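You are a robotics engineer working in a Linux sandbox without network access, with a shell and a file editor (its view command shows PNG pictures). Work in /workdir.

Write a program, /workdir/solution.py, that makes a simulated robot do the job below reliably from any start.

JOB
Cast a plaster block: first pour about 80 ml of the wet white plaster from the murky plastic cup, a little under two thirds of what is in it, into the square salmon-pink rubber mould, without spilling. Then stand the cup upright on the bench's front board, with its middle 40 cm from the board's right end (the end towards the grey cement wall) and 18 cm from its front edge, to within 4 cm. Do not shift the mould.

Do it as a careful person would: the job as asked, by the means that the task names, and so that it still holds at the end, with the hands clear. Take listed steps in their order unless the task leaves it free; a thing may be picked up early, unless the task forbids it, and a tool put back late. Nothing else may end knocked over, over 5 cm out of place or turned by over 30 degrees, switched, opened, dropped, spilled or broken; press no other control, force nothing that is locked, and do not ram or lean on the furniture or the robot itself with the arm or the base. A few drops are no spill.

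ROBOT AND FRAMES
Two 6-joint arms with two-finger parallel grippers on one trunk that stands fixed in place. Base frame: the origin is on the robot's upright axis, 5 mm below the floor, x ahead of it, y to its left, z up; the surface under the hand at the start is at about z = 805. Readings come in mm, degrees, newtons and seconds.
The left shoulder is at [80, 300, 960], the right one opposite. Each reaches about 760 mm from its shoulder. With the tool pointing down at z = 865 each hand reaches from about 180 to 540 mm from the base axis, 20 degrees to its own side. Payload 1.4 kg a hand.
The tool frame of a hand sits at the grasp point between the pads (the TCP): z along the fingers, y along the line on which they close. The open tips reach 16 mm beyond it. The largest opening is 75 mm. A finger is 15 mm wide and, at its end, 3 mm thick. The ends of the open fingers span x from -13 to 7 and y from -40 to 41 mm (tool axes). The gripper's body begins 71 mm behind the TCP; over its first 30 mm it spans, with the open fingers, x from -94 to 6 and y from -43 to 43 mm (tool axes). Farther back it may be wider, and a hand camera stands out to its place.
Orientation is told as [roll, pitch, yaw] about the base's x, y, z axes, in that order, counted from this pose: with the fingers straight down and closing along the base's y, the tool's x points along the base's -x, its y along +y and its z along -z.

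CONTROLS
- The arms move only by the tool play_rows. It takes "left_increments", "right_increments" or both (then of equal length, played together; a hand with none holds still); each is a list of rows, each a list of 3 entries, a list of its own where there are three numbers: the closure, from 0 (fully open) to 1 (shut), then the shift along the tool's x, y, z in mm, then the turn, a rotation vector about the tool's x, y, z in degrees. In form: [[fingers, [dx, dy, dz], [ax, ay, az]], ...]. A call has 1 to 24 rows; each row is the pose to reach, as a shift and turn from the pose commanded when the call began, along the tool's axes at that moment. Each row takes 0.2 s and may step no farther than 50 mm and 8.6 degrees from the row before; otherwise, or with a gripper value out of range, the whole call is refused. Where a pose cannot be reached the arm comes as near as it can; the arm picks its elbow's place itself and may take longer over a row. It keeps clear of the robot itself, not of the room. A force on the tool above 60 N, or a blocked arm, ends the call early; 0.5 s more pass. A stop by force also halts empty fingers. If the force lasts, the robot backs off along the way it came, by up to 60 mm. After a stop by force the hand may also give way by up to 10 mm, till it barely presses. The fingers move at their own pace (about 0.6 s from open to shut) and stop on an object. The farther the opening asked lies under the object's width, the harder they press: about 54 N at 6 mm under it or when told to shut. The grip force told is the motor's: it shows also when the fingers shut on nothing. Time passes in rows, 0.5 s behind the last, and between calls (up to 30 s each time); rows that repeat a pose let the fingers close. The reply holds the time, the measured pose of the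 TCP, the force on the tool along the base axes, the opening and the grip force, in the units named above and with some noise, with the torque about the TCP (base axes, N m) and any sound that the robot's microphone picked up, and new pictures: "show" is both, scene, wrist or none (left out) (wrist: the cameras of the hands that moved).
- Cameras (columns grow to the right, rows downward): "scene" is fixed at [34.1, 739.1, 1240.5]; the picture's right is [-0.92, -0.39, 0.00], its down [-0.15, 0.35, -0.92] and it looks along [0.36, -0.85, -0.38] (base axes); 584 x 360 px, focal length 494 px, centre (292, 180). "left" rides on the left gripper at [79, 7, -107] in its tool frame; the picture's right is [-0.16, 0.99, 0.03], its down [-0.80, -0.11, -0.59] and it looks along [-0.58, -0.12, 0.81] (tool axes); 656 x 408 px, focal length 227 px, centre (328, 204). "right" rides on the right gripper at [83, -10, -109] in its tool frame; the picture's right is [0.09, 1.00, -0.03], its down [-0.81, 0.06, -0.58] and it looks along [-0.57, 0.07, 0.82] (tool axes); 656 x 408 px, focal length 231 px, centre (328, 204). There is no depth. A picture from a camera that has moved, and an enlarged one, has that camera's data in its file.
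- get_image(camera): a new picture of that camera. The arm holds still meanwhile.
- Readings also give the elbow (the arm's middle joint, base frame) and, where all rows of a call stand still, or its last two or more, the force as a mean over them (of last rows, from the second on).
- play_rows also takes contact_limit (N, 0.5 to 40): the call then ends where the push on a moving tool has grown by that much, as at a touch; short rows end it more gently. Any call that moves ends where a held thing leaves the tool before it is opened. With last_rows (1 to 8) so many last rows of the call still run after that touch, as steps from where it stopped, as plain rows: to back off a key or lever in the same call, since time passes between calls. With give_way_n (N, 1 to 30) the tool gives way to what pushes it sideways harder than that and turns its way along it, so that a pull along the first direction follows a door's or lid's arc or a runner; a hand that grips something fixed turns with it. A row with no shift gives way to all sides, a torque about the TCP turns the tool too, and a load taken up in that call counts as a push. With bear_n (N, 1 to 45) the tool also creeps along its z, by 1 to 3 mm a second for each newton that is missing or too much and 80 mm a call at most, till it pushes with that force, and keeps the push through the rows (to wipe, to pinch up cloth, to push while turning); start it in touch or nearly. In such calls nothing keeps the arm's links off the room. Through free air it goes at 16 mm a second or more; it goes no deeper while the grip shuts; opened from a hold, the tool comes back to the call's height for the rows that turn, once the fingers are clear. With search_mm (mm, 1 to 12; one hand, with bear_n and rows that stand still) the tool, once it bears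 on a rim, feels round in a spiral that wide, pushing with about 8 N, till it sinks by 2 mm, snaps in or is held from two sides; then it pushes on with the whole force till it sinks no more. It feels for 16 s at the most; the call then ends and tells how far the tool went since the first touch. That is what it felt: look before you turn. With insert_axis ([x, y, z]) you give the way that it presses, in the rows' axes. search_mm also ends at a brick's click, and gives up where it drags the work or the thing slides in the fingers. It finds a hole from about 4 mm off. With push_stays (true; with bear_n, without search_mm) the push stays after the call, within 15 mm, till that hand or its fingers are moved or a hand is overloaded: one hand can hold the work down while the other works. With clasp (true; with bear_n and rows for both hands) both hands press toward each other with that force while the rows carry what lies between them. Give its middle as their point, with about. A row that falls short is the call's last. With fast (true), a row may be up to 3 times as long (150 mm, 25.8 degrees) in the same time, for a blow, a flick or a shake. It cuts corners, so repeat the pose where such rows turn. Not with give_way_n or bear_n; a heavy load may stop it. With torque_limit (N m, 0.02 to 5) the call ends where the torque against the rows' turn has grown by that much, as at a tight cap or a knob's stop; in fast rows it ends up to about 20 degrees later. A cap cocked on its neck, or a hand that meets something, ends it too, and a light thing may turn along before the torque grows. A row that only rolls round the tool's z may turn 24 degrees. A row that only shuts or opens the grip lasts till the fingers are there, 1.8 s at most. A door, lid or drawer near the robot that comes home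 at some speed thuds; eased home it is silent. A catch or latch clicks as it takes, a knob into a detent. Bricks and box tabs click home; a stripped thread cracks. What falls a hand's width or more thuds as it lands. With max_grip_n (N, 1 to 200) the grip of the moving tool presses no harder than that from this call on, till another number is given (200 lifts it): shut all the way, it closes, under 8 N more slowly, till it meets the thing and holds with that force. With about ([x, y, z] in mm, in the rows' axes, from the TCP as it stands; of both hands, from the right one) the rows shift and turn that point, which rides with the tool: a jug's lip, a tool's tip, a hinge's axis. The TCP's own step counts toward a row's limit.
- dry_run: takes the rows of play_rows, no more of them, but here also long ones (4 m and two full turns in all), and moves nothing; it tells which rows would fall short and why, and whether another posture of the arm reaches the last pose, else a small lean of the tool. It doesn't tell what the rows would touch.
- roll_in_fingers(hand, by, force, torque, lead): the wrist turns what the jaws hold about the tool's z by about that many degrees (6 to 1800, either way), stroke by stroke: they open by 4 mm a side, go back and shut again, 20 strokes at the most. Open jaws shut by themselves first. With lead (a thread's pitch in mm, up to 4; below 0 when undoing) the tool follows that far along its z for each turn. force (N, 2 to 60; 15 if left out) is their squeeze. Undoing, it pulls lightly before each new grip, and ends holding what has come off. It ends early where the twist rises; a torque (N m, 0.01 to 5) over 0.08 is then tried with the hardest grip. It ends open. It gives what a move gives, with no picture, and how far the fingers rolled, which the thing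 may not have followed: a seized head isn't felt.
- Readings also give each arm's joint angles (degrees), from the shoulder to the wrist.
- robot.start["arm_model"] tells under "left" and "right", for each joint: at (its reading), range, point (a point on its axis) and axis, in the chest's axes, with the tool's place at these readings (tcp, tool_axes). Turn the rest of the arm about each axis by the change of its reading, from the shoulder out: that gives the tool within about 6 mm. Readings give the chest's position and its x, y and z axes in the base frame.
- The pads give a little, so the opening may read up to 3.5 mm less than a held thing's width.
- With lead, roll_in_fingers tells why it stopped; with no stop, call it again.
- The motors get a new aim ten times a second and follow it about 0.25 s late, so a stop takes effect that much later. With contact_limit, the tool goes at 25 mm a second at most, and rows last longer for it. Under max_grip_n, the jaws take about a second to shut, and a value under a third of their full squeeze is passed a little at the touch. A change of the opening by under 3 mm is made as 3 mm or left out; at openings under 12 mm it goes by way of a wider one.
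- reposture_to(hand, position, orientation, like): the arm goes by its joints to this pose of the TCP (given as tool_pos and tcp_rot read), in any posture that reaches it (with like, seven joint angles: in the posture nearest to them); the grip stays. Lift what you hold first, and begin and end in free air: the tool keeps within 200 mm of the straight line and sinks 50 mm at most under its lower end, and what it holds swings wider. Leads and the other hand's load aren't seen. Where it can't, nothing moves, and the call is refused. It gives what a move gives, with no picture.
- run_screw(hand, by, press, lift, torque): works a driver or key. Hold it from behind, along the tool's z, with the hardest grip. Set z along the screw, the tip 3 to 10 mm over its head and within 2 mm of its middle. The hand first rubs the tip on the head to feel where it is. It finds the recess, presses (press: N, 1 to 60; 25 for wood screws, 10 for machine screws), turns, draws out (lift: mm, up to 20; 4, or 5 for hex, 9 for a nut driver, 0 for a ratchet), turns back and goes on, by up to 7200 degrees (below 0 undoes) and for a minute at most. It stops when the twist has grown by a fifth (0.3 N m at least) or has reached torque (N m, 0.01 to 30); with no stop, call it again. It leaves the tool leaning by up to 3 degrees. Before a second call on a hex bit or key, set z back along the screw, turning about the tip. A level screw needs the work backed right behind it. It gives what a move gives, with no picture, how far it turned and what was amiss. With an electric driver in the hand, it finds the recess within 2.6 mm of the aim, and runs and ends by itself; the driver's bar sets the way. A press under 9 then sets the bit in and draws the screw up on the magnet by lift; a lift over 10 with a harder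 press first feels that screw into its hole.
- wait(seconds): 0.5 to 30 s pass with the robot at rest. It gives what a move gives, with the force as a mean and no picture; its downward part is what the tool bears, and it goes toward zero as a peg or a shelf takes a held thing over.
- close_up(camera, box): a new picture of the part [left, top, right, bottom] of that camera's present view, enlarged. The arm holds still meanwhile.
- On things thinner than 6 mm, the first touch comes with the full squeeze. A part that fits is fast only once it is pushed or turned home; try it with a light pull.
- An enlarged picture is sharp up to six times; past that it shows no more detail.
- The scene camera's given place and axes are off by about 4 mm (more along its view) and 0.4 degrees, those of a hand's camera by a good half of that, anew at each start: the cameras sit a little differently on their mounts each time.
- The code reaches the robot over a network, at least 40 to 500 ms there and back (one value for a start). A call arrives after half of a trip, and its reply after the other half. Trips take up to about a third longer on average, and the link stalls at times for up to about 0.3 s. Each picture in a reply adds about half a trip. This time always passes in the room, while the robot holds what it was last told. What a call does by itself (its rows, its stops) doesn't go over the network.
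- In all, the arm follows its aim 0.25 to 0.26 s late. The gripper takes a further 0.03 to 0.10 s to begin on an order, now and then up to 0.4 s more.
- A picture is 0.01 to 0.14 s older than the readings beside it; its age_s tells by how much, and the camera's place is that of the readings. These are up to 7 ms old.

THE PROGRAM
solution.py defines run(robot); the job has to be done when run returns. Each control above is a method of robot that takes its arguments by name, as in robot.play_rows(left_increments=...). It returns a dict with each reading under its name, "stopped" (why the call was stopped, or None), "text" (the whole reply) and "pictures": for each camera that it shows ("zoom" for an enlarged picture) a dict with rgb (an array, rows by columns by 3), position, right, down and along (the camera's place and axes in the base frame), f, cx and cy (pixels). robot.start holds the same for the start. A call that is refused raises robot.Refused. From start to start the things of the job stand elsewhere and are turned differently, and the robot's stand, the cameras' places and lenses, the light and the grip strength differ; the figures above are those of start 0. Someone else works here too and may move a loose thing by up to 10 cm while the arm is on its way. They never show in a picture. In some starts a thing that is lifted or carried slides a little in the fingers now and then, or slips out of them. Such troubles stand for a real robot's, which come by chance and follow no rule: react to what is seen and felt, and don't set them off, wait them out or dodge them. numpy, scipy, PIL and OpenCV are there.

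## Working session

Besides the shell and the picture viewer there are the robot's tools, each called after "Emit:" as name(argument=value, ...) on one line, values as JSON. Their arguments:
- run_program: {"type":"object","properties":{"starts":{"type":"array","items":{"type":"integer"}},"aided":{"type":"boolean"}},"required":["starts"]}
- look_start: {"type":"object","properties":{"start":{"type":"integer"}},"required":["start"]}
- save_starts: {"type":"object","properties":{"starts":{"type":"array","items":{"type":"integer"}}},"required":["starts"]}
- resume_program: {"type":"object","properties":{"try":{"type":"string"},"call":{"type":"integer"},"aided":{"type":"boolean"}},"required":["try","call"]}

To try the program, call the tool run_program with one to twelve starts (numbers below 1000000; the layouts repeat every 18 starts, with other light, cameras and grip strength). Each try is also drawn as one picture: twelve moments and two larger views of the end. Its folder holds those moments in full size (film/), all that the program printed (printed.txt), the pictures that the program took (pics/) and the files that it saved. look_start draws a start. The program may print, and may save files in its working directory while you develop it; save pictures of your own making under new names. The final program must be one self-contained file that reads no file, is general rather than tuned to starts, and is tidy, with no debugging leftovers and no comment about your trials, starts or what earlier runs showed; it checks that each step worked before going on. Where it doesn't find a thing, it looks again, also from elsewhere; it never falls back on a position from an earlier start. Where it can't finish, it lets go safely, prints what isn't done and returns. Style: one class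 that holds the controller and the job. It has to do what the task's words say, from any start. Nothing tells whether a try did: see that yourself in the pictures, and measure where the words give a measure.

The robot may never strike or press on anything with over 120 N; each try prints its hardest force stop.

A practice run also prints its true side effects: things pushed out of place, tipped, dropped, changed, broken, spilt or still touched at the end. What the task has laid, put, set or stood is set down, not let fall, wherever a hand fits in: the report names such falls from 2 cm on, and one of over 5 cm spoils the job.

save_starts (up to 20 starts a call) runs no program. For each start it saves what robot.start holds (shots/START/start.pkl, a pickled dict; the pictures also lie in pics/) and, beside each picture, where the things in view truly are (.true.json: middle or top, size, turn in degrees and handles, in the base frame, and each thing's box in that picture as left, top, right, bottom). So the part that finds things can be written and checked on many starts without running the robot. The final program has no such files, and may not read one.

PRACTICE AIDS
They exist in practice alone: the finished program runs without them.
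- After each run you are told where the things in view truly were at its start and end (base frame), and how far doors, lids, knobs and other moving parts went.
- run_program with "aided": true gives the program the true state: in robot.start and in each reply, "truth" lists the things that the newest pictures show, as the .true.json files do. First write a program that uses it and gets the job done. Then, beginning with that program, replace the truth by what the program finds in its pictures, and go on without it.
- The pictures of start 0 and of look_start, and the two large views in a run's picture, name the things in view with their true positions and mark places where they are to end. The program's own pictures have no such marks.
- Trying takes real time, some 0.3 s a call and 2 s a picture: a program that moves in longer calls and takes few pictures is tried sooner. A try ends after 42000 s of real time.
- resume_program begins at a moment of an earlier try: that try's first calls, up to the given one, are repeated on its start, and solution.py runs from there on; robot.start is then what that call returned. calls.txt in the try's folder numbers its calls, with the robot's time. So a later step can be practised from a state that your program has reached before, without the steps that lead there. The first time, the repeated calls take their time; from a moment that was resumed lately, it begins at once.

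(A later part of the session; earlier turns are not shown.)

Emit:
run_program(starts=[46,49,50,51,52,53,54,60,61,64,70,88], aided=true)

```text
start 46: the program ran to its end; ended at 125 s after 136 calls; force stops 0; side effects: none; picture: runs/024_start46/film.png
truly, at the start (base frame, mm): murky plastic cup middle [404.0, 30.0, 850.0], turned 58.0 degrees; square block mould middle [346.0, 181.0, 822.0], turned -125.0 degrees; right of the front board top [403.0, -223.0, 808.0], turned -89.0 degrees; front cornice mould middle [592.0, 435.0, 824.0], turned -89.0 degrees; back cornice mould middle [752.0, 438.0, 824.0], turned -89.0 degrees
truly, at the end (base frame, mm): murky plastic cup middle [447.0, -100.0, 850.0], turned 63.0 degrees; square block mould middle [346.0, 181.0, 822.0], turned -125.0 degrees; right of the front board top [403.0, -223.0, 808.0], turned -89.0 degrees; front cornice mould middle [592.0, 435.0, 824.0], turned -89.0 degrees
Poured 79 ml; the cup stands at its place.

start 49: the program ran to its end; ended at 153 s after 173 calls; force stops 0; side effects: none; picture: runs/024_start49/film.png
truly, at the start (base frame, mm): murky plastic cup middle [398.0, -75.0, 838.0], turned -30.0 degrees; square block mould middle [447.0, 176.0, 809.0], turned 26.0 degrees; right of the front board top [467.0, -247.0, 795.0], turned -84.0 degrees; front cornice mould middle [604.0, 423.0, 811.0], turned -84.0 degrees; back cornice mould middle [763.0, 439.0, 811.0], turned -84.0 degrees
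truly, at the end (base frame, mm): murky plastic cup middle [498.0, -115.0, 838.0], turned -44.0 degrees; square block mould middle [447.0, 176.0, 809.0], turned 26.0 degrees; right of the front board top [467.0, -247.0, 795.0], turned -84.0 degrees; front cornice mould middle [604.0, 423.0, 811.0], turned -84.0 degrees
Starting afresh: the cup is not to be seen at its place.
Poured 77 ml; the cup stands at its place.

start 50: the program ran to its end; ended at 133 s after 132 calls; force stops 0; side effects: none; picture: runs/024_start50/film.png
truly, at the start (base frame, mm): murky plastic cup middle [376.0, 57.0, 851.0], turned -84.0 degrees; square block mould middle [385.0, 262.0, 823.0], turned -131.0 degrees; right of the front board top [431.0, -193.0, 809.0], turned -84.0 degrees; front cornice mould middle [565.0, 478.0, 825.0], turned -84.0 degrees; back cornice mould middle [724.0, 494.0, 825.0], turned -84.0 degrees
truly, at the end (base frame, mm): murky plastic cup middle [461.0, -68.0, 851.0], turned -93.0 degrees; square block mould middle [385.0, 262.0, 823.0], turned -131.0 degrees; right of the front board top [431.0, -193.0, 809.0], turned -84.0 degrees; front cornice mould middle [565.0, 478.0, 825.0], turned -84.0 degrees
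Poured 78 ml; the cup stands at its place.

start 51: the program ran to its end; ended at 119 s after 125 calls; force stops 0; side effects: none; picture: runs/024_start51/film.png
truly, at the start (base frame, mm): murky plastic cup middle [454.0, 6.0, 837.0], turned -54.0 degrees; square block mould middle [427.0, 227.0, 809.0], turned -72.0 degrees; right of the front board top [482.0, -196.0, 795.0], turned -83.0 degrees
truly, at the end (base frame, mm): murky plastic cup middle [506.0, -64.0, 837.0], turned -56.0 degrees; square block mould middle [427.0, 227.0, 809.0], turned -72.0 degrees; right of the front board top [482.0, -196.0, 795.0], turned -83.0 degrees; front cornice mould middle [604.0, 477.0, 811.0], turned -83.0 degrees
Poured 78 ml; the cup stands at its place.

start 52: the program ran to its end; ended at 150 s after 143 calls; force stops 0; side effects: none; picture: runs/024_start52/film.png
truly, at the start (base frame, mm): murky plastic cup middle [428.0, 2.0, 844.0], turned -101.0 degrees; square block mould middle [446.0, 214.0, 816.0], turned 151.0 degrees; right of the front board top [464.0, -195.0, 802.0], turned -85.0 degrees; front cornice mould middle [606.0, 474.0, 818.0], turned -85.0 degrees; back cornice mould middle [766.0, 488.0, 818.0], turned -85.0 degrees
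truly, at the end (base frame, mm): murky plastic cup middle [501.0, -68.0, 844.0], turned -97.0 degrees; square block mould middle [446.0, 214.0, 816.0], turned 151.0 degrees; right of the front board top [464.0, -195.0, 802.0], turned -85.0 degrees; front cornice mould middle [606.0, 474.0, 818.0], turned -85.0 degrees
Poured 81 ml; the cup stands at its place.

start 53: the program ran to its end; ended at 149 s after 121 calls; force stops 0; side effects: none; picture: runs/024_start53/film.png
truly, at the start (base frame, mm): murky plastic cup middle [418.0, 82.0, 840.0], turned -162.0 degrees; square block mould middle [382.0, 252.0, 811.0], turned -84.0 degrees; right of the front board top [481.0, -197.0, 797.0], turned -85.0 degrees; front cornice mould middle [620.0, 473.0, 813.0], turned -85.0 degrees; back cornice mould middle [779.0, 488.0, 813.0], turned -85.0 degrees
truly, at the end (base frame, mm): murky plastic cup middle [506.0, -70.0, 840.0], turned -167.0 degrees; square block mould middle [382.0, 252.0, 811.0], turned -84.0 degrees; right of the front board top [481.0, -197.0, 797.0], turned -85.0 degrees; front cornice mould middle [620.0, 473.0, 813.0], turned -85.0 degrees
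Poured 77 ml; the cup stands at its place.

start 54: the program ran to its end; ended at 164 s after 138 calls; force stops 0; side effects: none; picture: runs/024_start54/film.png
truly, at the start (base frame, mm): murky plastic cup middle [398.0, 25.0, 847.0], turned 69.0 degrees; square block mould middle [434.0, 204.0, 819.0], turned 58.0 degrees; right of the front board top [433.0, -204.0, 805.0], turned -86.0 degrees; front cornice mould middle [587.0, 463.0, 821.0], turned -86.0 degrees; back cornice mould middle [746.0, 474.0, 821.0], turned -86.0 degrees
truly, at the end (base frame, mm): murky plastic cup middle [465.0, -75.0, 847.0], turned 60.0 degrees; square block mould middle [434.0, 204.0, 819.0], turned 58.0 degrees; right of the front board top [433.0, -204.0, 805.0], turned -86.0 degrees; front cornice mould middle [587.0, 463.0, 821.0], turned -86.0 degrees
Poured 77 ml; the cup stands at its place.

start 60: the program ran to its end; ended at 132 s after 155 calls; force stops 0; side effects: none; picture: runs/024_start60/film.png
truly, at the start (base frame, mm): murky plastic cup middle [473.0, 148.0, 851.0], turned -170.0 degrees; square block mould middle [323.0, 284.0, 822.0], turned 78.0 degrees; right of the front board top [437.0, -166.0, 808.0], turned -84.0 degrees; front cornice mould middle [566.0, 506.0, 824.0], turned -84.0 degrees; back cornice mould middle [725.0, 523.0, 824.0], turned -84.0 degrees
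truly, at the end (base frame, mm): murky plastic cup middle [465.0, -41.0, 851.0], turned 178.0 degrees; square block mould middle [323.0, 284.0, 822.0], turned 78.0 degrees; right of the front board top [437.0, -166.0, 808.0], turned -84.0 degrees; front cornice mould middle [566.0, 506.0, 824.0], turned -84.0 degrees
Poured 79 ml; the cup stands at its place.

start 61: the program ran to its end; ended at 144 s after 182 calls; force stops 0; side effects: none; picture: runs/024_start61/film.png
truly, at the start (base frame, mm): murky plastic cup middle [415.0, -101.0, 838.0], turned -157.0 degrees; square block mould middle [464.0, 239.0, 809.0], turned -175.0 degrees; right of the front board top [462.0, -279.0, 795.0], turned -90.0 degrees; front cornice mould middle [662.0, 376.0, 811.0], turned -90.0 degrees
truly, at the end (base frame, mm): murky plastic cup middle [502.0, -160.0, 838.0], turned -155.0 degrees; square block mould middle [464.0, 239.0, 809.0], turned -175.0 degrees; right of the front board top [462.0, -279.0, 795.0], turned -90.0 degrees; front cornice mould middle [662.0, 376.0, 811.0], turned -90.0 degrees
Poured 79 ml; the cup stands at its place.

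start 64: the program ran to its end; ended at 143 s after 133 calls; force stops 0; side effects: none; picture: runs/024_start64/film.png
truly, at the start (base frame, mm): murky plastic cup middle [404.0, 30.0, 850.0], turned 58.0 degrees; square block mould middle [346.0, 181.0, 822.0], turned -125.0 degrees; right of the front board top [403.0, -223.0, 808.0], turned -89.0 degrees; front cornice mould middle [592.0, 435.0, 824.0], turned -89.0 degrees; back cornice mould middle [752.0, 438.0, 824.0], turned -89.0 degrees
truly, at the end (base frame, mm): murky plastic cup middle [450.0, -92.0, 850.0], turned 52.0 degrees; square block mould middle [346.0, 181.0, 822.0], turned -125.0 degrees; right of the front board top [403.0, -223.0, 808.0], turned -89.0 degrees; front cornice mould middle [592.0, 435.0, 824.0], turned -89.0 degrees
Poured 80 ml; the cup stands at its place.

start 70: the program ran to its end; ended at 150 s after 135 calls; force stops 0; side effects: none; picture: runs/024_start70/film.png
truly, at the start (base frame, mm): murky plastic cup middle [428.0, 2.0, 844.0], turned -101.0 degrees; square block mould middle [446.0, 214.0, 816.0], turned 151.0 degrees; right of the front board top [464.0, -195.0, 802.0], turned -85.0 degrees; front cornice mould middle [606.0, 474.0, 818.0], turned -85.0 degrees; back cornice mould middle [766.0, 488.0, 818.0], turned -85.0 degrees
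truly, at the end (base frame, mm): murky plastic cup middle [504.0, -66.0, 844.0], turned -90.0 degrees; square block mould middle [446.0, 214.0, 816.0], turned 151.0 degrees; right of the front board top [464.0, -195.0, 802.0], turned -85.0 degrees; front cornice mould middle [606.0, 474.0, 818.0], turned -85.0 degrees
Poured 81 ml; the cup stands at its place.

start 88: the program ran to its end; ended at 170 s after 135 calls; force stops 0; side effects: none; picture: runs/024_start88/film.png
truly, at the start (base frame, mm): murky plastic cup middle [428.0, 2.0, 844.0], turned -101.0 degrees; square block mould middle [446.0, 214.0, 816.0], turned 151.0 degrees; right of the front board top [464.0, -195.0, 802.0], turned -85.0 degrees; front cornice mould middle [606.0, 474.0, 818.0], turned -85.0 degrees; back cornice mould middle [766.0, 488.0, 818.0], turned -85.0 degrees
truly, at the end (base frame, mm): murky plastic cup middle [500.0, -65.0, 844.0], turned -86.0 degrees; square block mould middle [446.0, 214.0, 816.0], turned 151.0 degrees; right of the front board top [464.0, -195.0, 802.0], turned -85.0 degrees; front cornice mould middle [606.0, 474.0, 818.0], turned -85.0 degrees
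Poured 82 ml; the cup stands at its place.
```

```bash
cd /workdir/dev && python3 res.py 024
```

```text
46 err +6 -8 t0 dm 0 q 1.87 1.01 1.25 1.43 1.67 NO sm sm sm sm  V 124 123 72 47 42 46 45 s 1.96 lag 5 6 6 z 5..9/0 lead 23
49 err +5 -2 t0 dm 0 q 1.72 0.95 1.17 1.32 1.42 NO lc  V 123 124 76 44 46 45 46 45 s 2.27 lag 7 7 z 8..14/-1 lead 29
50 err +4 -9 t0 dm 0 q 1.64 0.94 1.23 1.16 1.32 NO  V 124 121 70 44 46 46 s 2.55 lag 6 6 z 8..13/-1 lead 22
51 err +0 -2 t0 dm 0 q 1.69 1.09 1.23 1.45 1.67 NO  V 124 123 60 44 45 45 s 2.59 lag 3 2 z 9..14/0 lead 28
52 err +9 -6 t0 dm 0 q 1.76 1.09 1.20 1.34 1.73 NO  V 124 123 72 45 41 45 44 s 2.48 lag 6 7 6 z 8..12/-1 lead 25
53 err -3 -6 t0 dm 0 q 1.82 0.96 1.13 1.63 1.71 NO  V 124 123 70 45 48 47 s 2.44 lag 5 6 z 8..12/0 lead 22
54 err +1 -4 t0 dm 0 q 1.72 1.05 1.13 1.51 1.54 NO  V 123 123 70 45 43 48 46 s 2.4 lag 5 6 6 z 10..14/-1 lead 23
60 err +2 -9 t0 dm 0 q 1.62 1.02 1.36 1.28 1.76 NO  V 123 127 75 45 42 43 43 s 2.32 lag 6 6 6 z 8..13/0 lead 26
61 err +0 -12 t0 dm 0 q 1.89 1.09 1.13 1.22 1.24 NO  V 124 121 59 43 49 46 s 2.46 lag 2 2 z 10..16/-1 lead 29
64 err +9 -0 t0 dm 0 q 2.08 1.11 1.32 1.19 1.49 NO  V 124 129 74 45 42 46 44 s 2.22 lag 6 6 6 z 7..12/-1 lead 25
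70 err +12 -4 t0 dm 0 q 1.77 1.03 1.26 1.63 1.76 NO  V 124 123 80 49 40 43 42 s 2.26 lag 6 7 7 z 5..14/-1 lead 23
88 err +8 -3 t0 dm 0 q 1.79 0.96 1.26 1.80 1.84 NO  V 124 123 70 46 40 44 43 s 2.43 lag 5 6 6 z 7..11/-1 lead 25
```

```bash
cd /workdir/dev && wc -l main.py && sed -n 1,400p main.py
```

```text
774 main.py
"""Cast a plaster block: pour 80 ml from the cup into the mould, then stand the cup at its place.

The left hand does the work. It pinches the cup's wall, as a squeeze across could crack thin plastic,
and carries the cup just above the board, where a slip does no harm. Its readings are degrees off,
so it steers by outlines fitted to the pictures of its own camera. The right hand only watches.
Units are mm, degrees and ml. A "thing" is a record with a foot (the middle of its underside) and
a frame whose rows are its front, its left and its upright axis.
"""
from contextlib import suppress
from itertools import product
from types import SimpleNamespace as Record

import cv2
import numpy as np
from scipy import ndimage, optimize
from scipy.spatial.transform import Rotation

DOSE, DOSE_SLACK = 80.0, 3.5
TILTED_SHORTFALL = 2.0  # how much emptier the cup reads while it leans
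PLACE_FROM_FRONT, PLACE_FROM_END, PLACE_SLACK = 180.0, 400.0, 18.0
ATTEMPTS = 12

CUP_HEIGHT, CUP_FOOT, CUP_TAPER, CUP_LIP, CUP_WALL, CUP_FLOOR = 85.0, 24.0, 0.106, 34.2, 1.0, 2.0
MOULD_HALF, MOULD_WALL, MOULD_HEIGHT = 65.0, 8.0, 28.0
BOARD_DEPTH, CORNICE_CREST, ROUGH_BOARD_Z = 277.0, 23.0, 800.0

OPEN, AJAR, NARROW, SHUT = 0.0, 0.5, 0.8, 1.0
FINGER_TIP, GRIP_DIP, GRIP_FORCE = 16.0, 41.0, 40.0
GRIP_DEPTH, LEAST_GRIP_DEPTH, TIP_OVER_PLASTER = 20.0, 10.0, 7.0
APPROACH = [(60, 60), (0, 36), (0, 0), (0, 0)]  # stops behind and above the grip
CARRY_HEIGHT, CARRY_STEP, MOULD_BERTH = 12.0, 60.0, 48.0
PRESS_LAG, MOST_LAG = 14.0, 60.0  # of the hand behind its command
POUR_SIDE, POUR_CLEARANCE = 68.0, 20.0
LOOKOUTS = {"left": [(350, 190, 995), (290, 80, 995), (300, 340, 1000)],
            "right": [(320, -320, 1000), (270, -370, 1000), (370, -370, 995)]}

UP = np.array([0.0, 0.0, 1.0])
TOOL_DOWN = np.diag([-1.0, 1.0, -1.0])
LIGHT, OLIVE, RED = 0, 1, 2  # colour channels of a view


# ---------------------------------------------------------------- geometry

def rot(vector):
    return Rotation.from_rotvec(vector, degrees=True).as_matrix()


def rotvec(matrix):
    return Rotation.from_matrix(matrix).as_rotvec(degrees=True)


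def length(vector):
    return np.linalg.norm(vector, axis=-1)


def unit(vector):
    return vector / np.maximum(length(vector), 1e-9)[..., None]


def angle_between(a, b):
    return np.degrees(np.arccos(np.clip(a @ b, -1, 1)))


def direction(heading):
    return rot(UP * heading)[:, 0]


def frame_of(axis, towards):
    side = unit(np.cross(axis, towards))
    return np.array([np.cross(side, axis), side, axis])


def standing(foot, heading=0.0, axis=UP):
    return Record(foot=np.array(foot, float), frame=frame_of(axis, direction(heading)))


def shifted(thing, offset):
    """The thing moved along its own axes."""
    return Record(foot=thing.foot + np.array(offset) @ thing.frame, frame=thing.frame)


def apart(thing, other):
    """The distance between two things, as seen from above."""
    return length((thing.foot - other.foot)[:2])


def turned(thing, turn, pivot):
    return Record(foot=pivot + turn @ (thing.foot - pivot), frame=thing.frame @ turn.T)


def cup_radius(height):
    return CUP_FOOT + CUP_TAPER * height


def cup_volume(level, tilt):
    """What the cup holds when it leans by tilt and the surface cuts its axis at that level."""
    heights = CUP_FLOOR + (CUP_HEIGHT - CUP_FLOOR) * (np.arange(500) + 0.5) / 500
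    radius = cup_radius(heights) - CUP_WALL
    chord = np.clip((heights - level) / (radius * max(np.tan(np.radians(tilt)), 0.01)), -1, 1)
    areas = radius ** 2 * (np.arccos(chord) - chord * np.sqrt(1 - chord ** 2))
    return areas.mean() * (CUP_HEIGHT - CUP_FLOOR) / 1000


def upright_level(volume):
    return optimize.brentq(lambda level: cup_volume(level, 0) - volume, 0, CUP_HEIGHT)


def brim_tilt(volume):
    """The tilt at which this volume stands level with the lip."""
    def excess(tilt):
        drop = (cup_radius(CUP_HEIGHT) - CUP_WALL) * np.tan(np.radians(tilt))
        return cup_volume(CUP_HEIGHT - drop, tilt) - np.clip(volume, 3, 190)
    return optimize.brentq(excess, 0, 85)


def wall_grip(depth):
    """The cup in the frame of a tool whose tips pinch its right wall, that far below the rim."""
    axes = rot([np.degrees(CUP_TAPER), 0, 0]) @ rot([0, GRIP_DIP - 90, 0]) @ TOOL_DOWN
    height = CUP_HEIGHT - depth - FINGER_TIP * axes[2, 2]
    return Record(foot=np.array([3, cup_radius(height) - 2, -height]) @ axes, frame=axes)


def joint_margin(arm, position, axes):
    """How far the joints stay from their limits at a tool pose; below zero if out of reach."""
    angles = arm.at
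    for _ in range(40):
        turn, shift, pins, points = np.eye(3), np.zeros(3), [], []
        for pin, point, step in zip(arm.axis, arm.point, rot(arm.axis * (angles - arm.at)[:, None])):
            pins.append(turn @ pin)
            points.append(turn @ point + shift)
            turn, shift = turn @ step, shift + turn @ (point - step @ point)
        tcp = turn @ arm.tcp + shift
        error = np.r_[position - arm.chest - tcp, 200 * np.radians(rotvec(axes @ arm.tool_axes @ turn.T))]
        if length(error) < 0.5:
            return min((angles - arm.range[:, 0]).min(), (arm.range[:, 1] - angles).min())
        jacobian = np.hstack([np.cross(pins, tcp - points), 200 * np.array(pins)])
        change = np.degrees(np.linalg.solve(jacobian @ jacobian.T + 25 * np.eye(6), jacobian @ error))
        angles = np.clip(angles + change / max(1, abs(change).max() / 20), *arm.range.T)
    return -length(error)


# ---------------------------------------------------------------- pictures

def make_view(picture):
    """A camera with its picture in log colours, whose differences don't depend on the light."""
    r, g, b = np.moveaxis(np.log(picture["rgb"].astype(np.float32) + 10), 2, 0)
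    return Record(eye=np.array(picture["position"], float),
                  axes=np.array([picture["right"], picture["down"], picture["along"]], float),
                  f=picture["f"], centre=np.array([picture["cx"], picture["cy"]]) - 0.5,
                  colour=np.dstack([(r + g + b) / 3, 2 * g - r - b, r - g]), free=np.ones(r.shape, np.uint8))


def project(view, points):
    local = (points - view.eye) @ view.axes.T
    return view.centre + view.f * local[..., :2] / np.maximum(local[..., 2:], 1.0)


def pixels_per_mm(view, point):
    return view.f / max((point - view.eye) @ view.axes[2], 60)


def sample(image, pixels):
    flat = np.clip(pixels.reshape(-1, 2), -9, 9999).astype(np.float32)
    found = cv2.remap(image, np.resize(flat, (len(flat) // 1000 + 1, 1000, 2)), None, cv2.INTER_LINEAR)
    return found.reshape((-1,) + image.shape[2:])[:len(flat)].reshape(pixels.shape[:-1] + image.shape[2:])


def mask_gripper(view, tcp, axes, gap, fingers):
    parts = [list(product((-94, 7), (-60, 60), (-64, -85))), list(product((-94, 0), (-45, 45), (-80, -150)))]
    for side in (-1, 1) if fingers else ():
        parts.append([(x, side * (gap / 2 + y), 18) for x in (-13, 7) for y in (0, 5)]
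                     + [(x, side * (gap / 2 + y), -62) for x in (-94, 7) for y in (0, 33)])
    for part in parts:
        corners = project(view, tcp + np.array(part) @ axes.T).round().astype(np.int32)
        cv2.fillConvexPoly(view.free, cv2.convexHull(corners), 0)


def contrast(view, image, inner, outer, limit):
    """The step in the image between pairs of points, as a share of limit, and which pairs are in sight."""
    inner, outer = project(view, inner), project(view, outer)
    seen = sample(view.free, inner) * sample(view.free, outer)
    return np.clip((sample(image, inner) - sample(image, outer)) / limit, -1, 1) * seen, seen


def cup_scores(view, feet, _heading):
    """How much it looks as if an olive cup with a bright filling stood on each of the feet."""
    colour = cv2.GaussianBlur(view.colour, (0, 0), 1.1)
    away = unit((feet - view.eye) * [1, 1, 0])
    frames = np.stack([away, np.cross(UP, away), np.broadcast_to(UP, away.shape)], 1)

    def place(pairs):
        return [feet[:, None] + np.array(spots, float) @ frames for spots in zip(*pairs)]

    inner, outer = place([((0, s * (cup_radius(h) - 6), h), (0, s * (cup_radius(h) + 7), h))
                          for s in (-1, 1) for h in range(10, 80, 11)]
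                         + [((-18, s, 8), (-32, 1.5 * s, -5)) for s in (-10, 10)]
                         + [((28, s, 79), (42, 1.4 * s, 93)) for s in (-15, 0, 15)])
    wall, seen = contrast(view, colour[..., OLIVE] - 0.3 * colour[..., LIGHT], inner, outer, 0.1)
    wall = (wall - 0.3 * seen).mean(1)
    level, above = 0.7 * CUP_HEIGHT, 0.87 * CUP_HEIGHT
    inner, outer = place([((16, s, level), (28, 1.4 * s, above)) for s in (-10, 0, 10)]
                         + [((16, s, level), (-25, s, level / 2)) for s in (-10, 10)]
                         + [((14, 1.2 * s, level), (10, 3.1 * s, above)) for s in (-10, 10)])
    ray = view.eye - inner
    at_rim = inner + ray * (CUP_HEIGHT - level) / np.maximum(ray[..., 2:], 1) - feet[:, None]
    bare = length(at_rim[..., :2]) < CUP_LIP - 2
    plaster, seen = contrast(view, colour[..., LIGHT], inner, outer, np.where(bare, 0.7, 0.15))
    return (0.6 * wall + 0.4 * ((plaster - 0.3 * seen) * np.where(bare, 1.5, 0.7)).mean(1)) / 0.7


def mould_scores(view, feet, heading):
    """How much it looks as if a square salmon wall stood round each of the feet."""
    salmon = cv2.GaussianBlur(view.colour @ np.float32([0.25, -0.5, 1.0]), (0, 0), 0.9)
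    ring = np.array([rot(UP * (heading + turn)) @ [1, along, 0]
                     for turn in range(0, 360, 90) for along in np.linspace(-0.85, 0.85, 5)])
    inner = feet[:, None] + ring * (MOULD_HALF - MOULD_WALL / 2) + UP * MOULD_HEIGHT
    outer = feet[:, None] + ring * (MOULD_HALF + 12)
    outer[..., 2] += MOULD_HEIGHT * (((view.eye - outer) * np.repeat(ring[2::5], 5, 0)).sum(-1) < 0)
    step, seen = contrast(view, salmon, inner, outer, 0.2)
    return (step - 0.3 * seen).mean(1) / 0.7


# An outline is a list of (straight pieces, a point inside, which colour channels fall on going out).

def chords(points):
    return np.stack([points[:-1], points[1:]], 1)


def arc(radius, height, start, end, count):
    angle = np.linspace(start, end, count + 1)
    radius = radius * (1 + (angle[1] - angle[0]) ** 2 / 12)
    return chords(np.c_[radius * np.cos(angle), radius * np.sin(angle), np.full(count + 1, height)])


def cup_outline(view, cup):
    frame = frame_of(cup.frame[2], view.eye - cup.foot)
    reach, _, height = frame @ (view.eye - cup.foot)
    limb = np.arccos(np.clip(cup_radius(height) / reach, -0.95, 0.95))
    near, far = (-limb, limb), (limb, 2 * np.pi - limb)
    heights = np.linspace(4, CUP_HEIGHT - 7, 8)
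    radii = cup_radius(heights)
    sides = [chords(np.c_[radii * np.cos(limb), s * radii * np.sin(limb), heights]) for s in (-1, 1)]
    outer_rim, inner_rim = (far, near) if height > CUP_HEIGHT else (near, far)
    middle = UP * CUP_HEIGHT / 2
    edges = [(np.vstack(sides), middle, (0, 1, 0)),
             (arc(CUP_FOOT, 0.3, *(near if height > 0 else far), 6), middle, (0, 1, 0)),
             (arc(CUP_LIP, CUP_HEIGHT, *outer_rim, 8), middle, (0, 1, 0))]
    if abs(height - CUP_HEIGHT) > 0.18 * reach:
        edges.append((arc(CUP_LIP, CUP_HEIGHT, *inner_rim, 8)[1:-1], UP * CUP_HEIGHT, (1, 0, 0)))
    return [(cup.foot + pieces @ frame, cup.foot + inside @ frame, fall) for pieces, inside, fall in edges]


def mould_outline(view, mould):
    """Both edges of each wall's bright top, and the foot of the walls that face the camera."""
    outer, inner, top = MOULD_HALF - 0.7, MOULD_HALF - MOULD_WALL + 0.7, MOULD_HEIGHT - 0.7
    edges = []
    for turn in range(0, 360, 90):
        frame = rot(UP * turn) @ mould.frame
        if frame[0] @ (view.eye - mould.foot) > MOULD_HALF + 10:
            lines = [(inner, top, (-1, 0, 0)), (outer, top, (1, 0, 0)), (outer, 1, (1, 0, 0.5))]
        else:
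            lines = [(inner, top, (-1, 0, 0)), (outer, top, (0.7, 0, 1))]
        for half, height, fall in lines:
            pieces = chords(np.linspace((half, 9 - half, height), (half, half - 9, height), 5))
            edges.append((mould.foot + pieces @ frame, mould.foot + frame[2] * height, fall))
    return edges


def board_outline(_view, board):
    """From the front right corner: front edge, right end, and foot and crest of the cornice behind."""
    lines = [((0, 10, 0), (0, 650, 0), 14, (0.5, 0, 1)),
             ((10, 0, 0), (BOARD_DEPTH - 15, 0, 0), 10, (1, 0, 0.5)),
             ((BOARD_DEPTH, 10, 0), (BOARD_DEPTH, 750, 0), 12, (1, 0, 0)),
             ((BOARD_DEPTH + 2, 10, CORNICE_CREST), (BOARD_DEPTH + 2, 750, CORNICE_CREST), 10, (-1, 0, 0))]
    inside = shifted(board, [BOARD_DEPTH / 2, 200, 0]).foot
    return [(board.foot + chords(np.linspace(start, end, count + 1)) @ board.frame, inside, fall)
            for start, end, count, fall in lines]


CUP = Record(name="cup", height=CUP_HEIGHT, radius=52, scores=cup_scores, outline=cup_outline, quality=1.0)
MOULD = Record(name="mould", height=MOULD_HEIGHT, radius=80, scores=mould_scores, outline=mould_outline, quality=0.7)
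BOARD = Record(name="board", height=0, outline=board_outline, quality=1.35)


def edge_evidence(view, outline, reach, blur):
    """For each piece of an outline, how edge-like the picture is at offsets along the piece's normal."""
    pieces = np.vstack([edge[0] for edge in outline])
    inside, falls = (np.vstack([np.broadcast_to(edge[k], (len(edge[0]), 3)) for edge in outline]) for k in (1, 2))
    ends = project(view, pieces)
    middle, along = ends.mean(1), ends[:, 1] - ends[:, 0]
    normal = unit(along[:, ::-1] * [1, -1])
    normal *= np.where(((middle - project(view, inside)) * normal).sum(1) < 0, -1, 1)[:, None]
    step = blur / 2.5
    count = int(reach / step) + 30
    spots = (middle[:, None, None] + np.arange(-count, count + 1)[:, None, None] * step * normal[:, None, None]
             + np.linspace(-0.48, 0.48, 24)[:, None] * along[:, None, None])
    colour = cv2.GaussianBlur(view.colour, (0, 0), step) if step > 0.8 else view.colour
    drop = -6.3 * ndimage.gaussian_filter1d(sample(colour, spots).mean(2), 2.5, axis=1, order=1)
    seen = ndimage.minimum_filter1d(sample(view.free, spots).min(2), 11, axis=1) > 0
    seen[:, [0, -1]] = False
    drop /= 1.5 * np.median(np.abs(drop[seen]), axis=0) + 0.003 if seen.any() else 1
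    strength = 2.5 * np.tanh(np.log1p((drop ** 2).sum(-1) / 4) / 2.5) + 0.8 * np.tanh((drop * falls[:, None]).sum(-1) / 3)
    usual = (strength * seen).sum(1, keepdims=True) / np.maximum(seen.sum(1, keepdims=True), 1)
    return pieces.mean(1), normal / step, np.where(seen, strength - usual, 0.3), seen


def fit(view, kind, thing, spread):
    """Shift and turn a thing, from coarse to fine, till its outline lies on the picture's edges.

    spread tells how far off it may be: three shifts and three turns, along the base's axes.
    """
    random = np.random.default_rng(0)
    spread, total = np.array(spread, float) + 1e-3, np.zeros(6)
    scale, width = pixels_per_mm(view, thing.foot), max(spread[:3].max(), 4)
    for share, blur in ((1, width / 6), (0.4, width / 12), (0.2, 0.4), (0.08, 0.3)):
        spots, normal, table, seen = edge_evidence(view, kind.outline(view, thing), 3 * share * width * scale,
                                                   max(blur * scale, 1.0))
        middle = shifted(thing, UP * kind.height / 2).foot
        motions = list(np.eye(3)) + [np.cross(axis, spots - middle) for axis in np.radians(np.eye(3))]
        slopes = np.array([((project(view, spots + m / 2) - project(view, spots - m / 2)) * normal).sum(1)
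                           for m in motions])
        rows, zero = np.arange(len(table)), table.shape[1] // 2
        mean, scatter = np.zeros(6), np.diag((share * spread) ** 2)
        for count in [12000] + [1500] * 9:
            changes = random.multivariate_normal(mean, scatter, count)
            changes[0] = mean
            at = np.clip(zero + changes @ slopes, 0, 2 * zero - 1e-3)
            low = at.astype(int)
            found = table[rows, low] * (1 + low - at) + table[rows, low + 1] * (at - low)
            best = np.argsort(0.5 * (((total + changes) / spread) ** 2).sum(1) - found.sum(1))[:40]
            mean, scatter = changes[best[:10]].mean(0), 1.5 * np.cov(changes[best].T) + 1e-8 * np.eye(6)
        change = changes[best[0]]
        total += change
        thing = turned(thing, rot(change[3:]), middle)
        thing.foot += change[:3]
    visible = seen[rows, low[best[0]]]
    thing.quality = found[best[0]][visible].sum() / max(visible.sum(), 0.6 * len(visible))
    return thing


def wide_fit(view, kind, thing, spread):
    """The best of the fits that begin at the thing and on each side of it."""
    offsets = np.vstack([np.zeros(3), np.eye(3), -np.eye(3)]) * spread[:3]
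    return max((fit(view, kind, Record(foot=thing.foot + offset, frame=thing.frame), spread * np.repeat([0.7, 1], 3))
                for offset in offsets), key=lambda found: found.quality)


def plaster_volume(view, cup, up, least, most):
    """The volume in the cup, from the near and the far shore of the plaster; None if they don't show."""
    frame = frame_of(cup.frame[2], view.eye - cup.foot)
    tilt, slope = angle_between(up, frame[2]), -(frame @ up)[:2] / (frame @ up)[2]
    levels = [h for h in np.arange(CUP_FLOOR, CUP_HEIGHT, 0.3) if least <= cup_volume(h, tilt) <= most]
    leans = np.radians(np.arange(-6, 6.1, 1.0))
    level, ahead, aside = (grid.reshape(-1, 1, 1) for grid in np.meshgrid(levels, leans, leans))
    angle = np.radians(np.linspace(-58, 58, 24) + [[0], [180]])
    rise = (slope[0] + ahead) * np.cos(angle) + (slope[1] + aside) * np.sin(angle)
    radius = (cup_radius(level) - CUP_WALL) / (1 - CUP_TAPER * rise)
    shores = cup.foot + np.stack([radius * np.cos(angle), radius * np.sin(angle), level + radius * rise], -1) @ frame
    light = cv2.GaussianBlur(view.colour[..., LIGHT], (0, 0), 0.5 * pixels_per_mm(view, cup.foot))
    steps, _ = contrast(view, light, shores + 0.8 * up, shores - 0.8 * up, 1)
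    scores = np.sqrt(np.abs(np.arcsinh(steps / 0.03).mean(-1))).sum(-1) - 10 * (ahead ** 2 + aside ** 2).ravel()
    best = scores.argmax()
    view.debug = (scores[best], shores[best], level.ravel()[best], tilt)  #DEV
    return cup_volume(level.ravel()[best], tilt) if scores[best] > 1.8 else None


# ---------------------------------------------------------------- the controller and the job

class PlasterCaster:
    """Steps that fail raise RuntimeError; the cup is then stood down and the job taken up again."""

    def __init__(self, robot):
        self.robot = robot
        self.readings = robot.start
        model = {key: np.array(value, float) for key, value in robot.start["arm_model"]["left"].items()}
        joints = model["axis"].any(axis=1)
        self.arm = Record(chest=np.array(robot.start["chest position"]), tcp=model["tcp"], tool_axes=model["tool_axes"],
                          **{key: model[key][joints] for key in ("at", "range", "point", "axis")})
        self.aims = {hand: self.pose(hand) for hand in LOOKOUTS}  # the poses last commanded
        self.closure = OPEN
        self.grip = None  # the cup in the tool's frame
        self.mould = None  # as the survey saw it
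        self.target = None  # the mould as the left hand sees it
        self.site = None  # the free spot on the board where the cup last was, as the left hand sees it
        self.place = None  # where the cup is to end, as the right hand sees it
        self.right_to_left = np.zeros(3)  # from where the right hand sees a thing to where the left one does
        self.pour_heading = None  # set while the cup is over the mould
        self.tilt = 0.0
        self.first_content = self.content = 0.0

    # ---- moving

    def pose(self, hand="left"):
        turn = Rotation.from_euler("xyz", self.readings[hand + "_tcp_rot"], degrees=True).as_matrix()
        return np.array(self.readings[hand + "_tool_pos"], float), turn @ TOOL_DOWN

    def miss(self, pose, hand="left"):
        """How far the hand is from a pose; a degree counts as 2 mm."""
        position, axes = self.pose(hand)
        return max(length(pose[0] - position), 2 * length(rotvec(pose[1] @ axes.T)))
```

```bash
cd /workdir/dev && sed -n 400,800p main.py
```

```text
        return max(length(pose[0] - position), 2 * length(rotvec(pose[1] @ axes.T)))

    def move(self, poses, speed=15.0, spin=5.0, hand="left", **options):
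        """Go through poses, at so many mm and degrees a row. Steps count from the readings, which cancels sag."""
        path = [self.pose(hand)]
        for position, axes in poses:
            start, start_axes = path[-1]
            shift, turn = position - start, rotvec(axes @ start_axes.T)
            count = int(max(length(shift) / speed, length(turn) / spin)) + 1
            path += [(start + shift * i / count, rot(turn * i / count) @ start_axes) for i in range(1, count + 1)]
        closure = self.closure if hand == "left" else NARROW
        for first in range(0, len(path) - 1, 24):
            (start, start_axes), (aim, aim_axes) = path[first], self.aims[hand]
            rows = [[closure, ((position - start) @ aim_axes).tolist(), (rotvec(axes @ start_axes.T) @ aim_axes).tolist()]
                    for position, axes in path[first + 1:first + 25]]
            self.readings = self.robot.play_rows(**{hand + "_increments": rows}, **options)
            stopped = self.readings["stopped"]
            self.aims[hand] = self.pose(hand) if stopped else (aim + aim_axes @ rows[-1][1], aim_axes @ rot(rows[-1][2]))
            if closure == SHUT and not self.cup_in_fingers():
                raise RuntimeError("the cup is not in the fingers")
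            if stopped:
                raise RuntimeError(stopped)
            if self.miss(self.aims[hand], hand) > MOST_LAG:
                self.slacken(hand)
                raise RuntimeError(f"the {hand} arm does not follow")

    def settle(self, pose, tolerance=3.0, **options):
        """Go to a pose and take out what the soft joints leave over."""
        for _ in range(6):
            self.move([pose], **options)
            if self.miss(pose) < tolerance:
                return
        if self.miss(pose) > tolerance + 10:
            raise RuntimeError("the left arm does not reach its pose")

    def slacken(self, hand="left"):
        """Command the pose that the hand has, so that the soft joints no longer push."""
        self.aims[hand] = self.pose(hand)
        with suppress(self.robot.Refused):
            self.readings = self.robot.reposture_to(
                hand=hand, position=self.readings[hand + "_tool_pos"], orientation=self.readings[hand + "_tcp_rot"],
                like=self.readings[hand + "_joint angles"])
        log("SLACK", self.readings["clock"], self.pose(hand)[0] - self.aims[hand][0], self.readings[hand + "_contact_force"], self.readings["text"].split("chest axes")[1][55:])  #DEV

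    def set_fingers(self, closure):
        self.closure = closure
        self.move([self.pose()] * 6, max_grip_n=GRIP_FORCE)

    def cup_in_fingers(self):
        return self.closure == SHUT and self.readings["left_finger_gap"] > 0.8

    def held_cup(self):
        position, axes = self.pose()
        return Record(foot=position + axes @ self.grip.foot, frame=self.grip.frame @ axes.T)

    def tool_for(self, cup):
        """The tool's pose that has the cup in the grip."""
        axes = cup.frame.T @ self.grip.frame
        return cup.foot - axes @ self.grip.foot, axes

    def azimuth(self, point):
        x, y, _ = point - self.arm.chest - self.arm.point[0]
        return np.degrees(np.arctan2(y, x))

    def site_at(self, point):
        """A spot on the board as the left hand will see it: the error of its readings swings with the arm."""
        swing = rot(UP * (self.azimuth(point) - self.azimuth(self.site.foot)))
        return standing([*point[:2], self.site.foot[2]], self.azimuth(point), swing @ self.site.frame[2])

    def beside_mould(self, point):
        """The spot just clear of the mould on the way from it to a point."""
        spots = np.linspace(self.target.foot, [*point[:2], self.target.foot[2]], 200)
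        gaps = length(np.maximum(abs((spots - self.target.foot) @ self.target.frame[:2].T) - MOULD_HALF, 0))
        return self.site_at(spots[abs(gaps - MOULD_BERTH).argmin()])

    def within_reach(self, site):
        """The site, drawn as much nearer as it takes to keep the arm from stretching out with the cup."""
        for nearer in range(0, 150, 5):
            if joint_margin(self.arm, *self.tool_for(shifted(site, [15 - nearer, 0, 25]))) > 0:
                return self.site_at(shifted(site, [-nearer, 0, 0]).foot)
        raise RuntimeError("the cup's way is out of reach")

    def go_to_lookout(self, hand, number):
        position, axes = self.pose(hand)
        lookout = np.array(LOOKOUTS[hand][number], float)
        rise = [(np.r_[position[:2], lookout[2] - 30], axes)] if position[2] < lookout[2] - 60 else []
        self.move(rise + [(lookout, TOOL_DOWN)], speed=30, spin=6, hand=hand)

    # ---- seeing

    def view(self, camera, middle=None, radius=None, fingers=True):
        """A picture; with middle and radius, enlarged on that ball."""
        self.readings = {**self.readings, **self.robot.get_image(camera=camera)}
        view = make_view(self.readings["pictures"][camera])
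        if middle is not None:
            spot, half = project(view, middle), radius * pixels_per_mm(view, middle)
            box = np.clip([spot - half, spot + half], 0, view.free.shape[::-1]).astype(int)
            if (box[1] - box[0]).min() > 20 and 2 * half < len(view.free):
                self.readings.update(self.robot.close_up(camera=camera, box=box.ravel().tolist()))
                view = make_view(self.readings["pictures"]["zoom"])
        if camera in LOOKOUTS:
            mask_gripper(view, *self.pose(camera), self.readings[camera + "_finger_gap"], fingers)
        return view

    def measure(self, camera, kind, guess, shift, lean, fingers=True):
        """The thing as this camera sees it, about shift and lean from the guess; None if it isn't there."""
        view = self.view(camera, shifted(guess, UP * kind.height / 2).foot, kind.radius + 2.5 * shift, fingers)
        spread = np.array([shift, shift, shift, lean, lean, 5 * (kind is MOULD)], float)
        thing = (wide_fit if shift > 6 else fit)(view, kind, guess, spread)
        thing.view = view
        self.debug = thing  #DEV
        return thing if thing.quality > kind.quality else None

    def search(self, kind, cameras):
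        """Look over the board for the likeliest spots and check them close up."""
        x, y = np.meshgrid(np.arange(230, 640, 5.0), np.arange(-320, 480, 5.0), indexing="ij")
        feet = np.c_[x.ravel(), y.ravel(), np.full(x.size, ROUGH_BOARD_Z)]
        headings = range(0, 90, 10) if kind is MOULD else [0]
        maps = {}
        for camera in cameras:
            view = self.view(camera)
            maps[camera] = np.array([kind.scores(view, feet, heading) for heading in headings])
        votes = sum(ndimage.maximum_filter(np.maximum(scores.max(0), 0).reshape(x.shape), 7) ** 2
                    for scores in maps.values()).ravel()
        for _ in range(3):
            distance = length(feet - feet[votes.argmax()])
            votes[distance < 60] = 0
            for camera, scores in maps.items():
                heading, spot = np.unravel_index(np.where(distance < 35, scores, -1).argmax(), scores.shape)
                if scores[heading, spot] > 0.1:
                    guess = standing(feet[spot], headings[heading])
                    thing = self.measure(camera, kind, guess, 9, 0.5 if camera == "scene" else 2.5)
                    if thing:
                        return thing
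        return None

    def find(self, kind):
        for number in range(len(LOOKOUTS["left"])):
            self.go_to_lookout("left", number)
            thing = self.search(kind, ("scene", "left", "right"))
            if thing:
                return thing
        raise LookupError(f"no upright {kind.name} is to be seen")

    def find_place(self):
        for number in range(len(LOOKOUTS["right"])):
            self.go_to_lookout("right", number)
            view = self.view("right")
            board = max((fit(view, BOARD, standing([x, y, ROUGH_BOARD_Z]), [25, 25, 9, 2, 2, 5])
                         for x in range(230, 360, 60) for y in range(-620, -370, 60)), key=lambda b: b.quality)
            self.log_board(view, board)  #DEV
            if board.quality > BOARD.quality:
                return shifted(board, [PLACE_FROM_FRONT, PLACE_FROM_END, 0])
        raise LookupError("the board's front edge and right end are not to be seen")

    def sight_mould(self):
        """Look at the mould with the left hand, from nearly the posture in which it will pour."""
        self.mould = self.find(MOULD)
        spot = standing(self.mould.foot, self.azimuth(self.mould.foot) + 15)
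        for dip, back, up in ((60, 50, 130), (70, 50, 155)):
            axes = spot.frame.T @ rot([0, dip - 90, 0]) @ TOOL_DOWN
            self.settle((shifted(spot, [-back, 0, up]).foot, axes), tolerance=12, speed=20)
            self.target = self.measure("left", MOULD, self.mould, 15, 3)
            if self.target:
                return
        raise RuntimeError("the mould is not where it was")

    def watch_mould(self):
        """Whether the scene camera sees the mould, which the cup may hide. It must not show at a new place."""
        seen = self.search(MOULD, ["scene"])
        if seen and apart(seen, self.mould) > 25:
            raise RuntimeError("the mould is not where it was")
        return bool(seen)

    def check_mould(self):
        if not self.watch_mould():
            seen = self.measure("left", MOULD, self.target, 5, 1)
            if not seen or apart(seen, self.target) > 16:
                raise RuntimeError("the mould is not to be seen under the cup")

    def watch_grip(self):
        """See how the cup sits in the fingers now."""
        cup = self.measure("left", CUP, self.held_cup(), 3, 3, fingers=False)
        if not cup or cup.quality < 1.5 * CUP.quality:
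            cup = self.measure("left", CUP, self.held_cup(), 10, 6, fingers=False)
        if not cup:
            raise RuntimeError("the cup is not to be seen in the fingers")
        position, axes = self.pose()
        self.grip = Record(foot=(cup.foot - position) @ axes, frame=frame_of(cup.frame[2] @ axes, self.grip.frame[0]))
        self.log_grip()  #DEV
        return cup

    def check_grip(self):
        self.watch_grip()
        if CUP_HEIGHT - (FINGER_TIP * UP - self.grip.foot) @ self.grip.frame[2] < LEAST_GRIP_DEPTH:
            raise RuntimeError("the cup has slid in the fingers")

    # ---- handling the cup

    def pick_up(self):
        cup = self.find(CUP)
        from_right = self.measure("right", CUP, cup, 15, 2.5)
        heading, volumes = self.azimuth(cup.foot), []
        self.grip, self.closure = wall_grip(GRIP_DEPTH), AJAR
        for stop, (back, up) in enumerate(APPROACH):
            site = standing(cup.foot, heading, cup.frame[2])
            self.settle(self.tool_for(shifted(site, [-back, 0, up])), tolerance=2 + up / 12, speed=6 + up / 5)
            cup = self.measure("left", CUP, site, *((5, 1) if stop else (15, 3)))
            if not cup or (stop and length(cup.foot - site.foot) > 15):
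                raise RuntimeError("the cup is not where it was")
            if up:
                volumes += filter(None, [plaster_volume(cup.view, cup, cup.frame[2], 10, 175)])
                if not volumes:
                    raise RuntimeError("the plaster's level is not to be seen")
                free = CUP_HEIGHT - upright_level(max(volumes)) - TIP_OVER_PLASTER
                self.grip = wall_grip(np.clip(free, LEAST_GRIP_DEPTH + 4, GRIP_DEPTH))
        if np.ptp(volumes) > 8:
            raise RuntimeError("the plaster's level is unclear")
        self.content = volumes[0]
        self.first_content = self.first_content or self.content
        self.site = standing(cup.foot, heading, cup.frame[2])
        if from_right:
            self.right_to_left = cup.foot - from_right.foot
        self.set_fingers(SHUT)
        self.hover(CARRY_HEIGHT)
        self.check_grip()

    def hover(self, height):
        self.settle(self.tool_for(shifted(self.site, UP * height)), tolerance=4 + height / 12, speed=10)

    def carry(self, point, before_step=lambda: None):
        """Take the cup along the board in short steps, with a look at the grip after each."""
        count = int(np.ceil(length((point - self.site.foot)[:2]) / CARRY_STEP - 0.01))
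        for spot in np.linspace(self.site.foot, point, count + 1)[1:]:
            before_step()
            self.site = self.within_reach(self.site_at(spot))
            self.hover(CARRY_HEIGHT)
            self.check_grip()

    def lower(self):
        """Go down till the board bears the cup and holds the hand back; friction alone stalls it only briefly."""
        (start, axes), up, stalls = self.pose(), self.site.frame[2], 0
        for _ in range(40):
            position = self.pose()[0]
            self.move([(start + up * ((position - start) @ up - 4), axes)])
            stalls = stalls + 1 if position[2] - self.pose()[0][2] < 1.4 else 0
            if stalls >= (3 if position[2] - self.aims["left"][0][2] > PRESS_LAG else 12):
                self.view("left")  #DEV
                return
        raise RuntimeError("the cup does not meet the board")

    def withdraw(self):
        if self.closure == SHUT:
            self.slacken()
            self.set_fingers(AJAR)
        position, axes = self.pose()
        if position[2] < ROUGH_BOARD_Z + CUP_HEIGHT + 50:
            self.move([(position + 45 * UP - 35 * axes[:, 2], axes)], speed=8)
        self.closure = OPEN
        self.go_to_lookout("left", 0)

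    # ---- pouring

    def still_to_pour(self):
        return DOSE - (self.first_content - self.content)

    def pouring_pose(self, tilt, heading):
        """The tool's pose with the cup's lip over the mould's middle and its foot clear of the wall."""
        up = self.site_at(self.target.foot).frame[2]
        cup = standing(self.site_at(self.target.foot).foot, heading, up)
        out = direction(POUR_SIDE) @ cup.frame
        hang = CUP_HEIGHT * np.cos(np.radians(tilt)) - (CUP_LIP - CUP_FOOT) * np.sin(np.radians(tilt))
        lip = cup.foot + up * (MOULD_HEIGHT + POUR_CLEARANCE + max(hang, 10))
        cup.foot = lip - CUP_LIP * out - CUP_HEIGHT * up
        return self.tool_for(turned(cup, rot(np.cross(up, out) * tilt), lip))

    def tip(self, tilt, pace=4.0, hold=0.0):
        """Turn the cup about its lip, by pace degrees a row, and keep it there for hold seconds."""
        tilts = np.linspace(self.tilt, tilt, int(abs(tilt - self.tilt) / pace) + 2)[1:]
        self.tilt = tilt
        self.move([self.pouring_pose(t, self.pour_heading) for t in tilts], speed=20, spin=7)
        if hold:
            self.readings = self.robot.wait(seconds=hold)

    def go_over_mould(self):
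        self.carry(self.beside_mould(self.site.foot).foot, self.watch_mould)
        self.hover(MOULD_HEIGHT + POUR_CLEARANCE)
        self.pour_heading = max(self.azimuth(self.target.foot) + np.array([15, 25, 5]), key=lambda heading: min(
            18, *(joint_margin(self.arm, *self.pouring_pose(tilt, heading)) for tilt in (0, 40, 80))))
        self.settle(self.pouring_pose(0, self.pour_heading), tolerance=6, speed=12)

    def leave_mould(self):
        """If the cup is over the mould: right it, let it drip off, and take it to just above the site."""
        if self.pour_heading is not None:
            self.tip(0, hold=1.0)
            self.hover(MOULD_HEIGHT + POUR_CLEARANCE)
            self.pour_heading = None
            self.check_grip()
            self.hover(CARRY_HEIGHT)

    def pour(self):
        """Pour in portions. The level after each tells how much farther than water the plaster must be tipped."""
        self.go_over_mould()
        up = self.site_at(self.target.foot).frame[2]
        rest_tilt, lag = min(26, brim_tilt(self.content) - 14), 0.0
        self.tip(rest_tilt)
        for _ in range(6):
            self.check_mould()
            self.check_grip()
            wanted = self.content - min(self.still_to_pour(), 0.9 * DOSE)
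            tilt = brim_tilt(wanted) + lag
            self.tip(min(brim_tilt(self.content) + lag, tilt) - 4)
            if tilt - self.tilt > 14:
                self.tip(tilt - 7, pace=1.5)
            self.tip(tilt, pace=1.5, hold=2.5)
            tilt = angle_between(self.watch_grip().frame[2], up)
            self.tip(rest_tilt, pace=6, hold=2.0)
            cup = self.watch_grip()
            volume = plaster_volume(cup.view, cup, up, max(wanted - 25, 5), self.content + 4)
            if not volume:
                raise RuntimeError("the plaster's level is not to be seen")
            self.content = volume + TILTED_SHORTFALL
            lag = np.clip(tilt - brim_tilt(self.content), -8, 14)
            log("POUR", tilt, volume, lag)  #DEV
            if self.still_to_pour() < DOSE_SLACK:
                return
        raise RuntimeError("too little plaster comes out")

    # ---- the job

    def put_in_place(self):
        goal = self.place.foot + self.right_to_left
        if self.pour_heading is not None:
            self.site = self.beside_mould(goal)
            self.leave_mould()
        self.carry(goal)
        self.lower()
        self.withdraw()
        cup = self.measure("right", CUP, self.place, 12, 1)
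        if not cup or apart(cup, self.place) > PLACE_SLACK:
            raise RuntimeError("the cup is not to be seen at its place")

    def let_go(self):
        """Stand the cup on the board, if it is still held, and take the hand away."""
        for step in (self.watch_grip, self.leave_mould, self.watch_grip, self.leave_mould, self.lower, self.withdraw):
            try:
                if self.cup_in_fingers() or step == self.withdraw:
                    step()
            except (RuntimeError, self.robot.Refused) as trouble:
                print(f"On letting go: {trouble}.")
        self.tilt, self.pour_heading = 0.0, None

    def work(self):
        for _ in range(ATTEMPTS):
            try:
                self.place = self.place or self.find_place()
                if self.still_to_pour() > DOSE_SLACK:
                    self.sight_mould()
                self.pick_up()
                if self.still_to_pour() > 2 * DOSE_SLACK:
                    self.pour()
                self.put_in_place()
                print(f"Poured {DOSE - self.still_to_pour():.0f} ml; the cup stands at its place.")
                return
            except (RuntimeError, self.robot.Refused) as trouble:
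                print(f"Starting afresh: {trouble}.")
                self.let_go()
            except LookupError as trouble:
                print(f"Giving up: {trouble}.")
                break
        print(f"Not done: the cup is not at its place, and {max(self.still_to_pour(), 0):.0f} ml are still to pour.")


def run(robot):
    PlasterCaster(robot).work()
```

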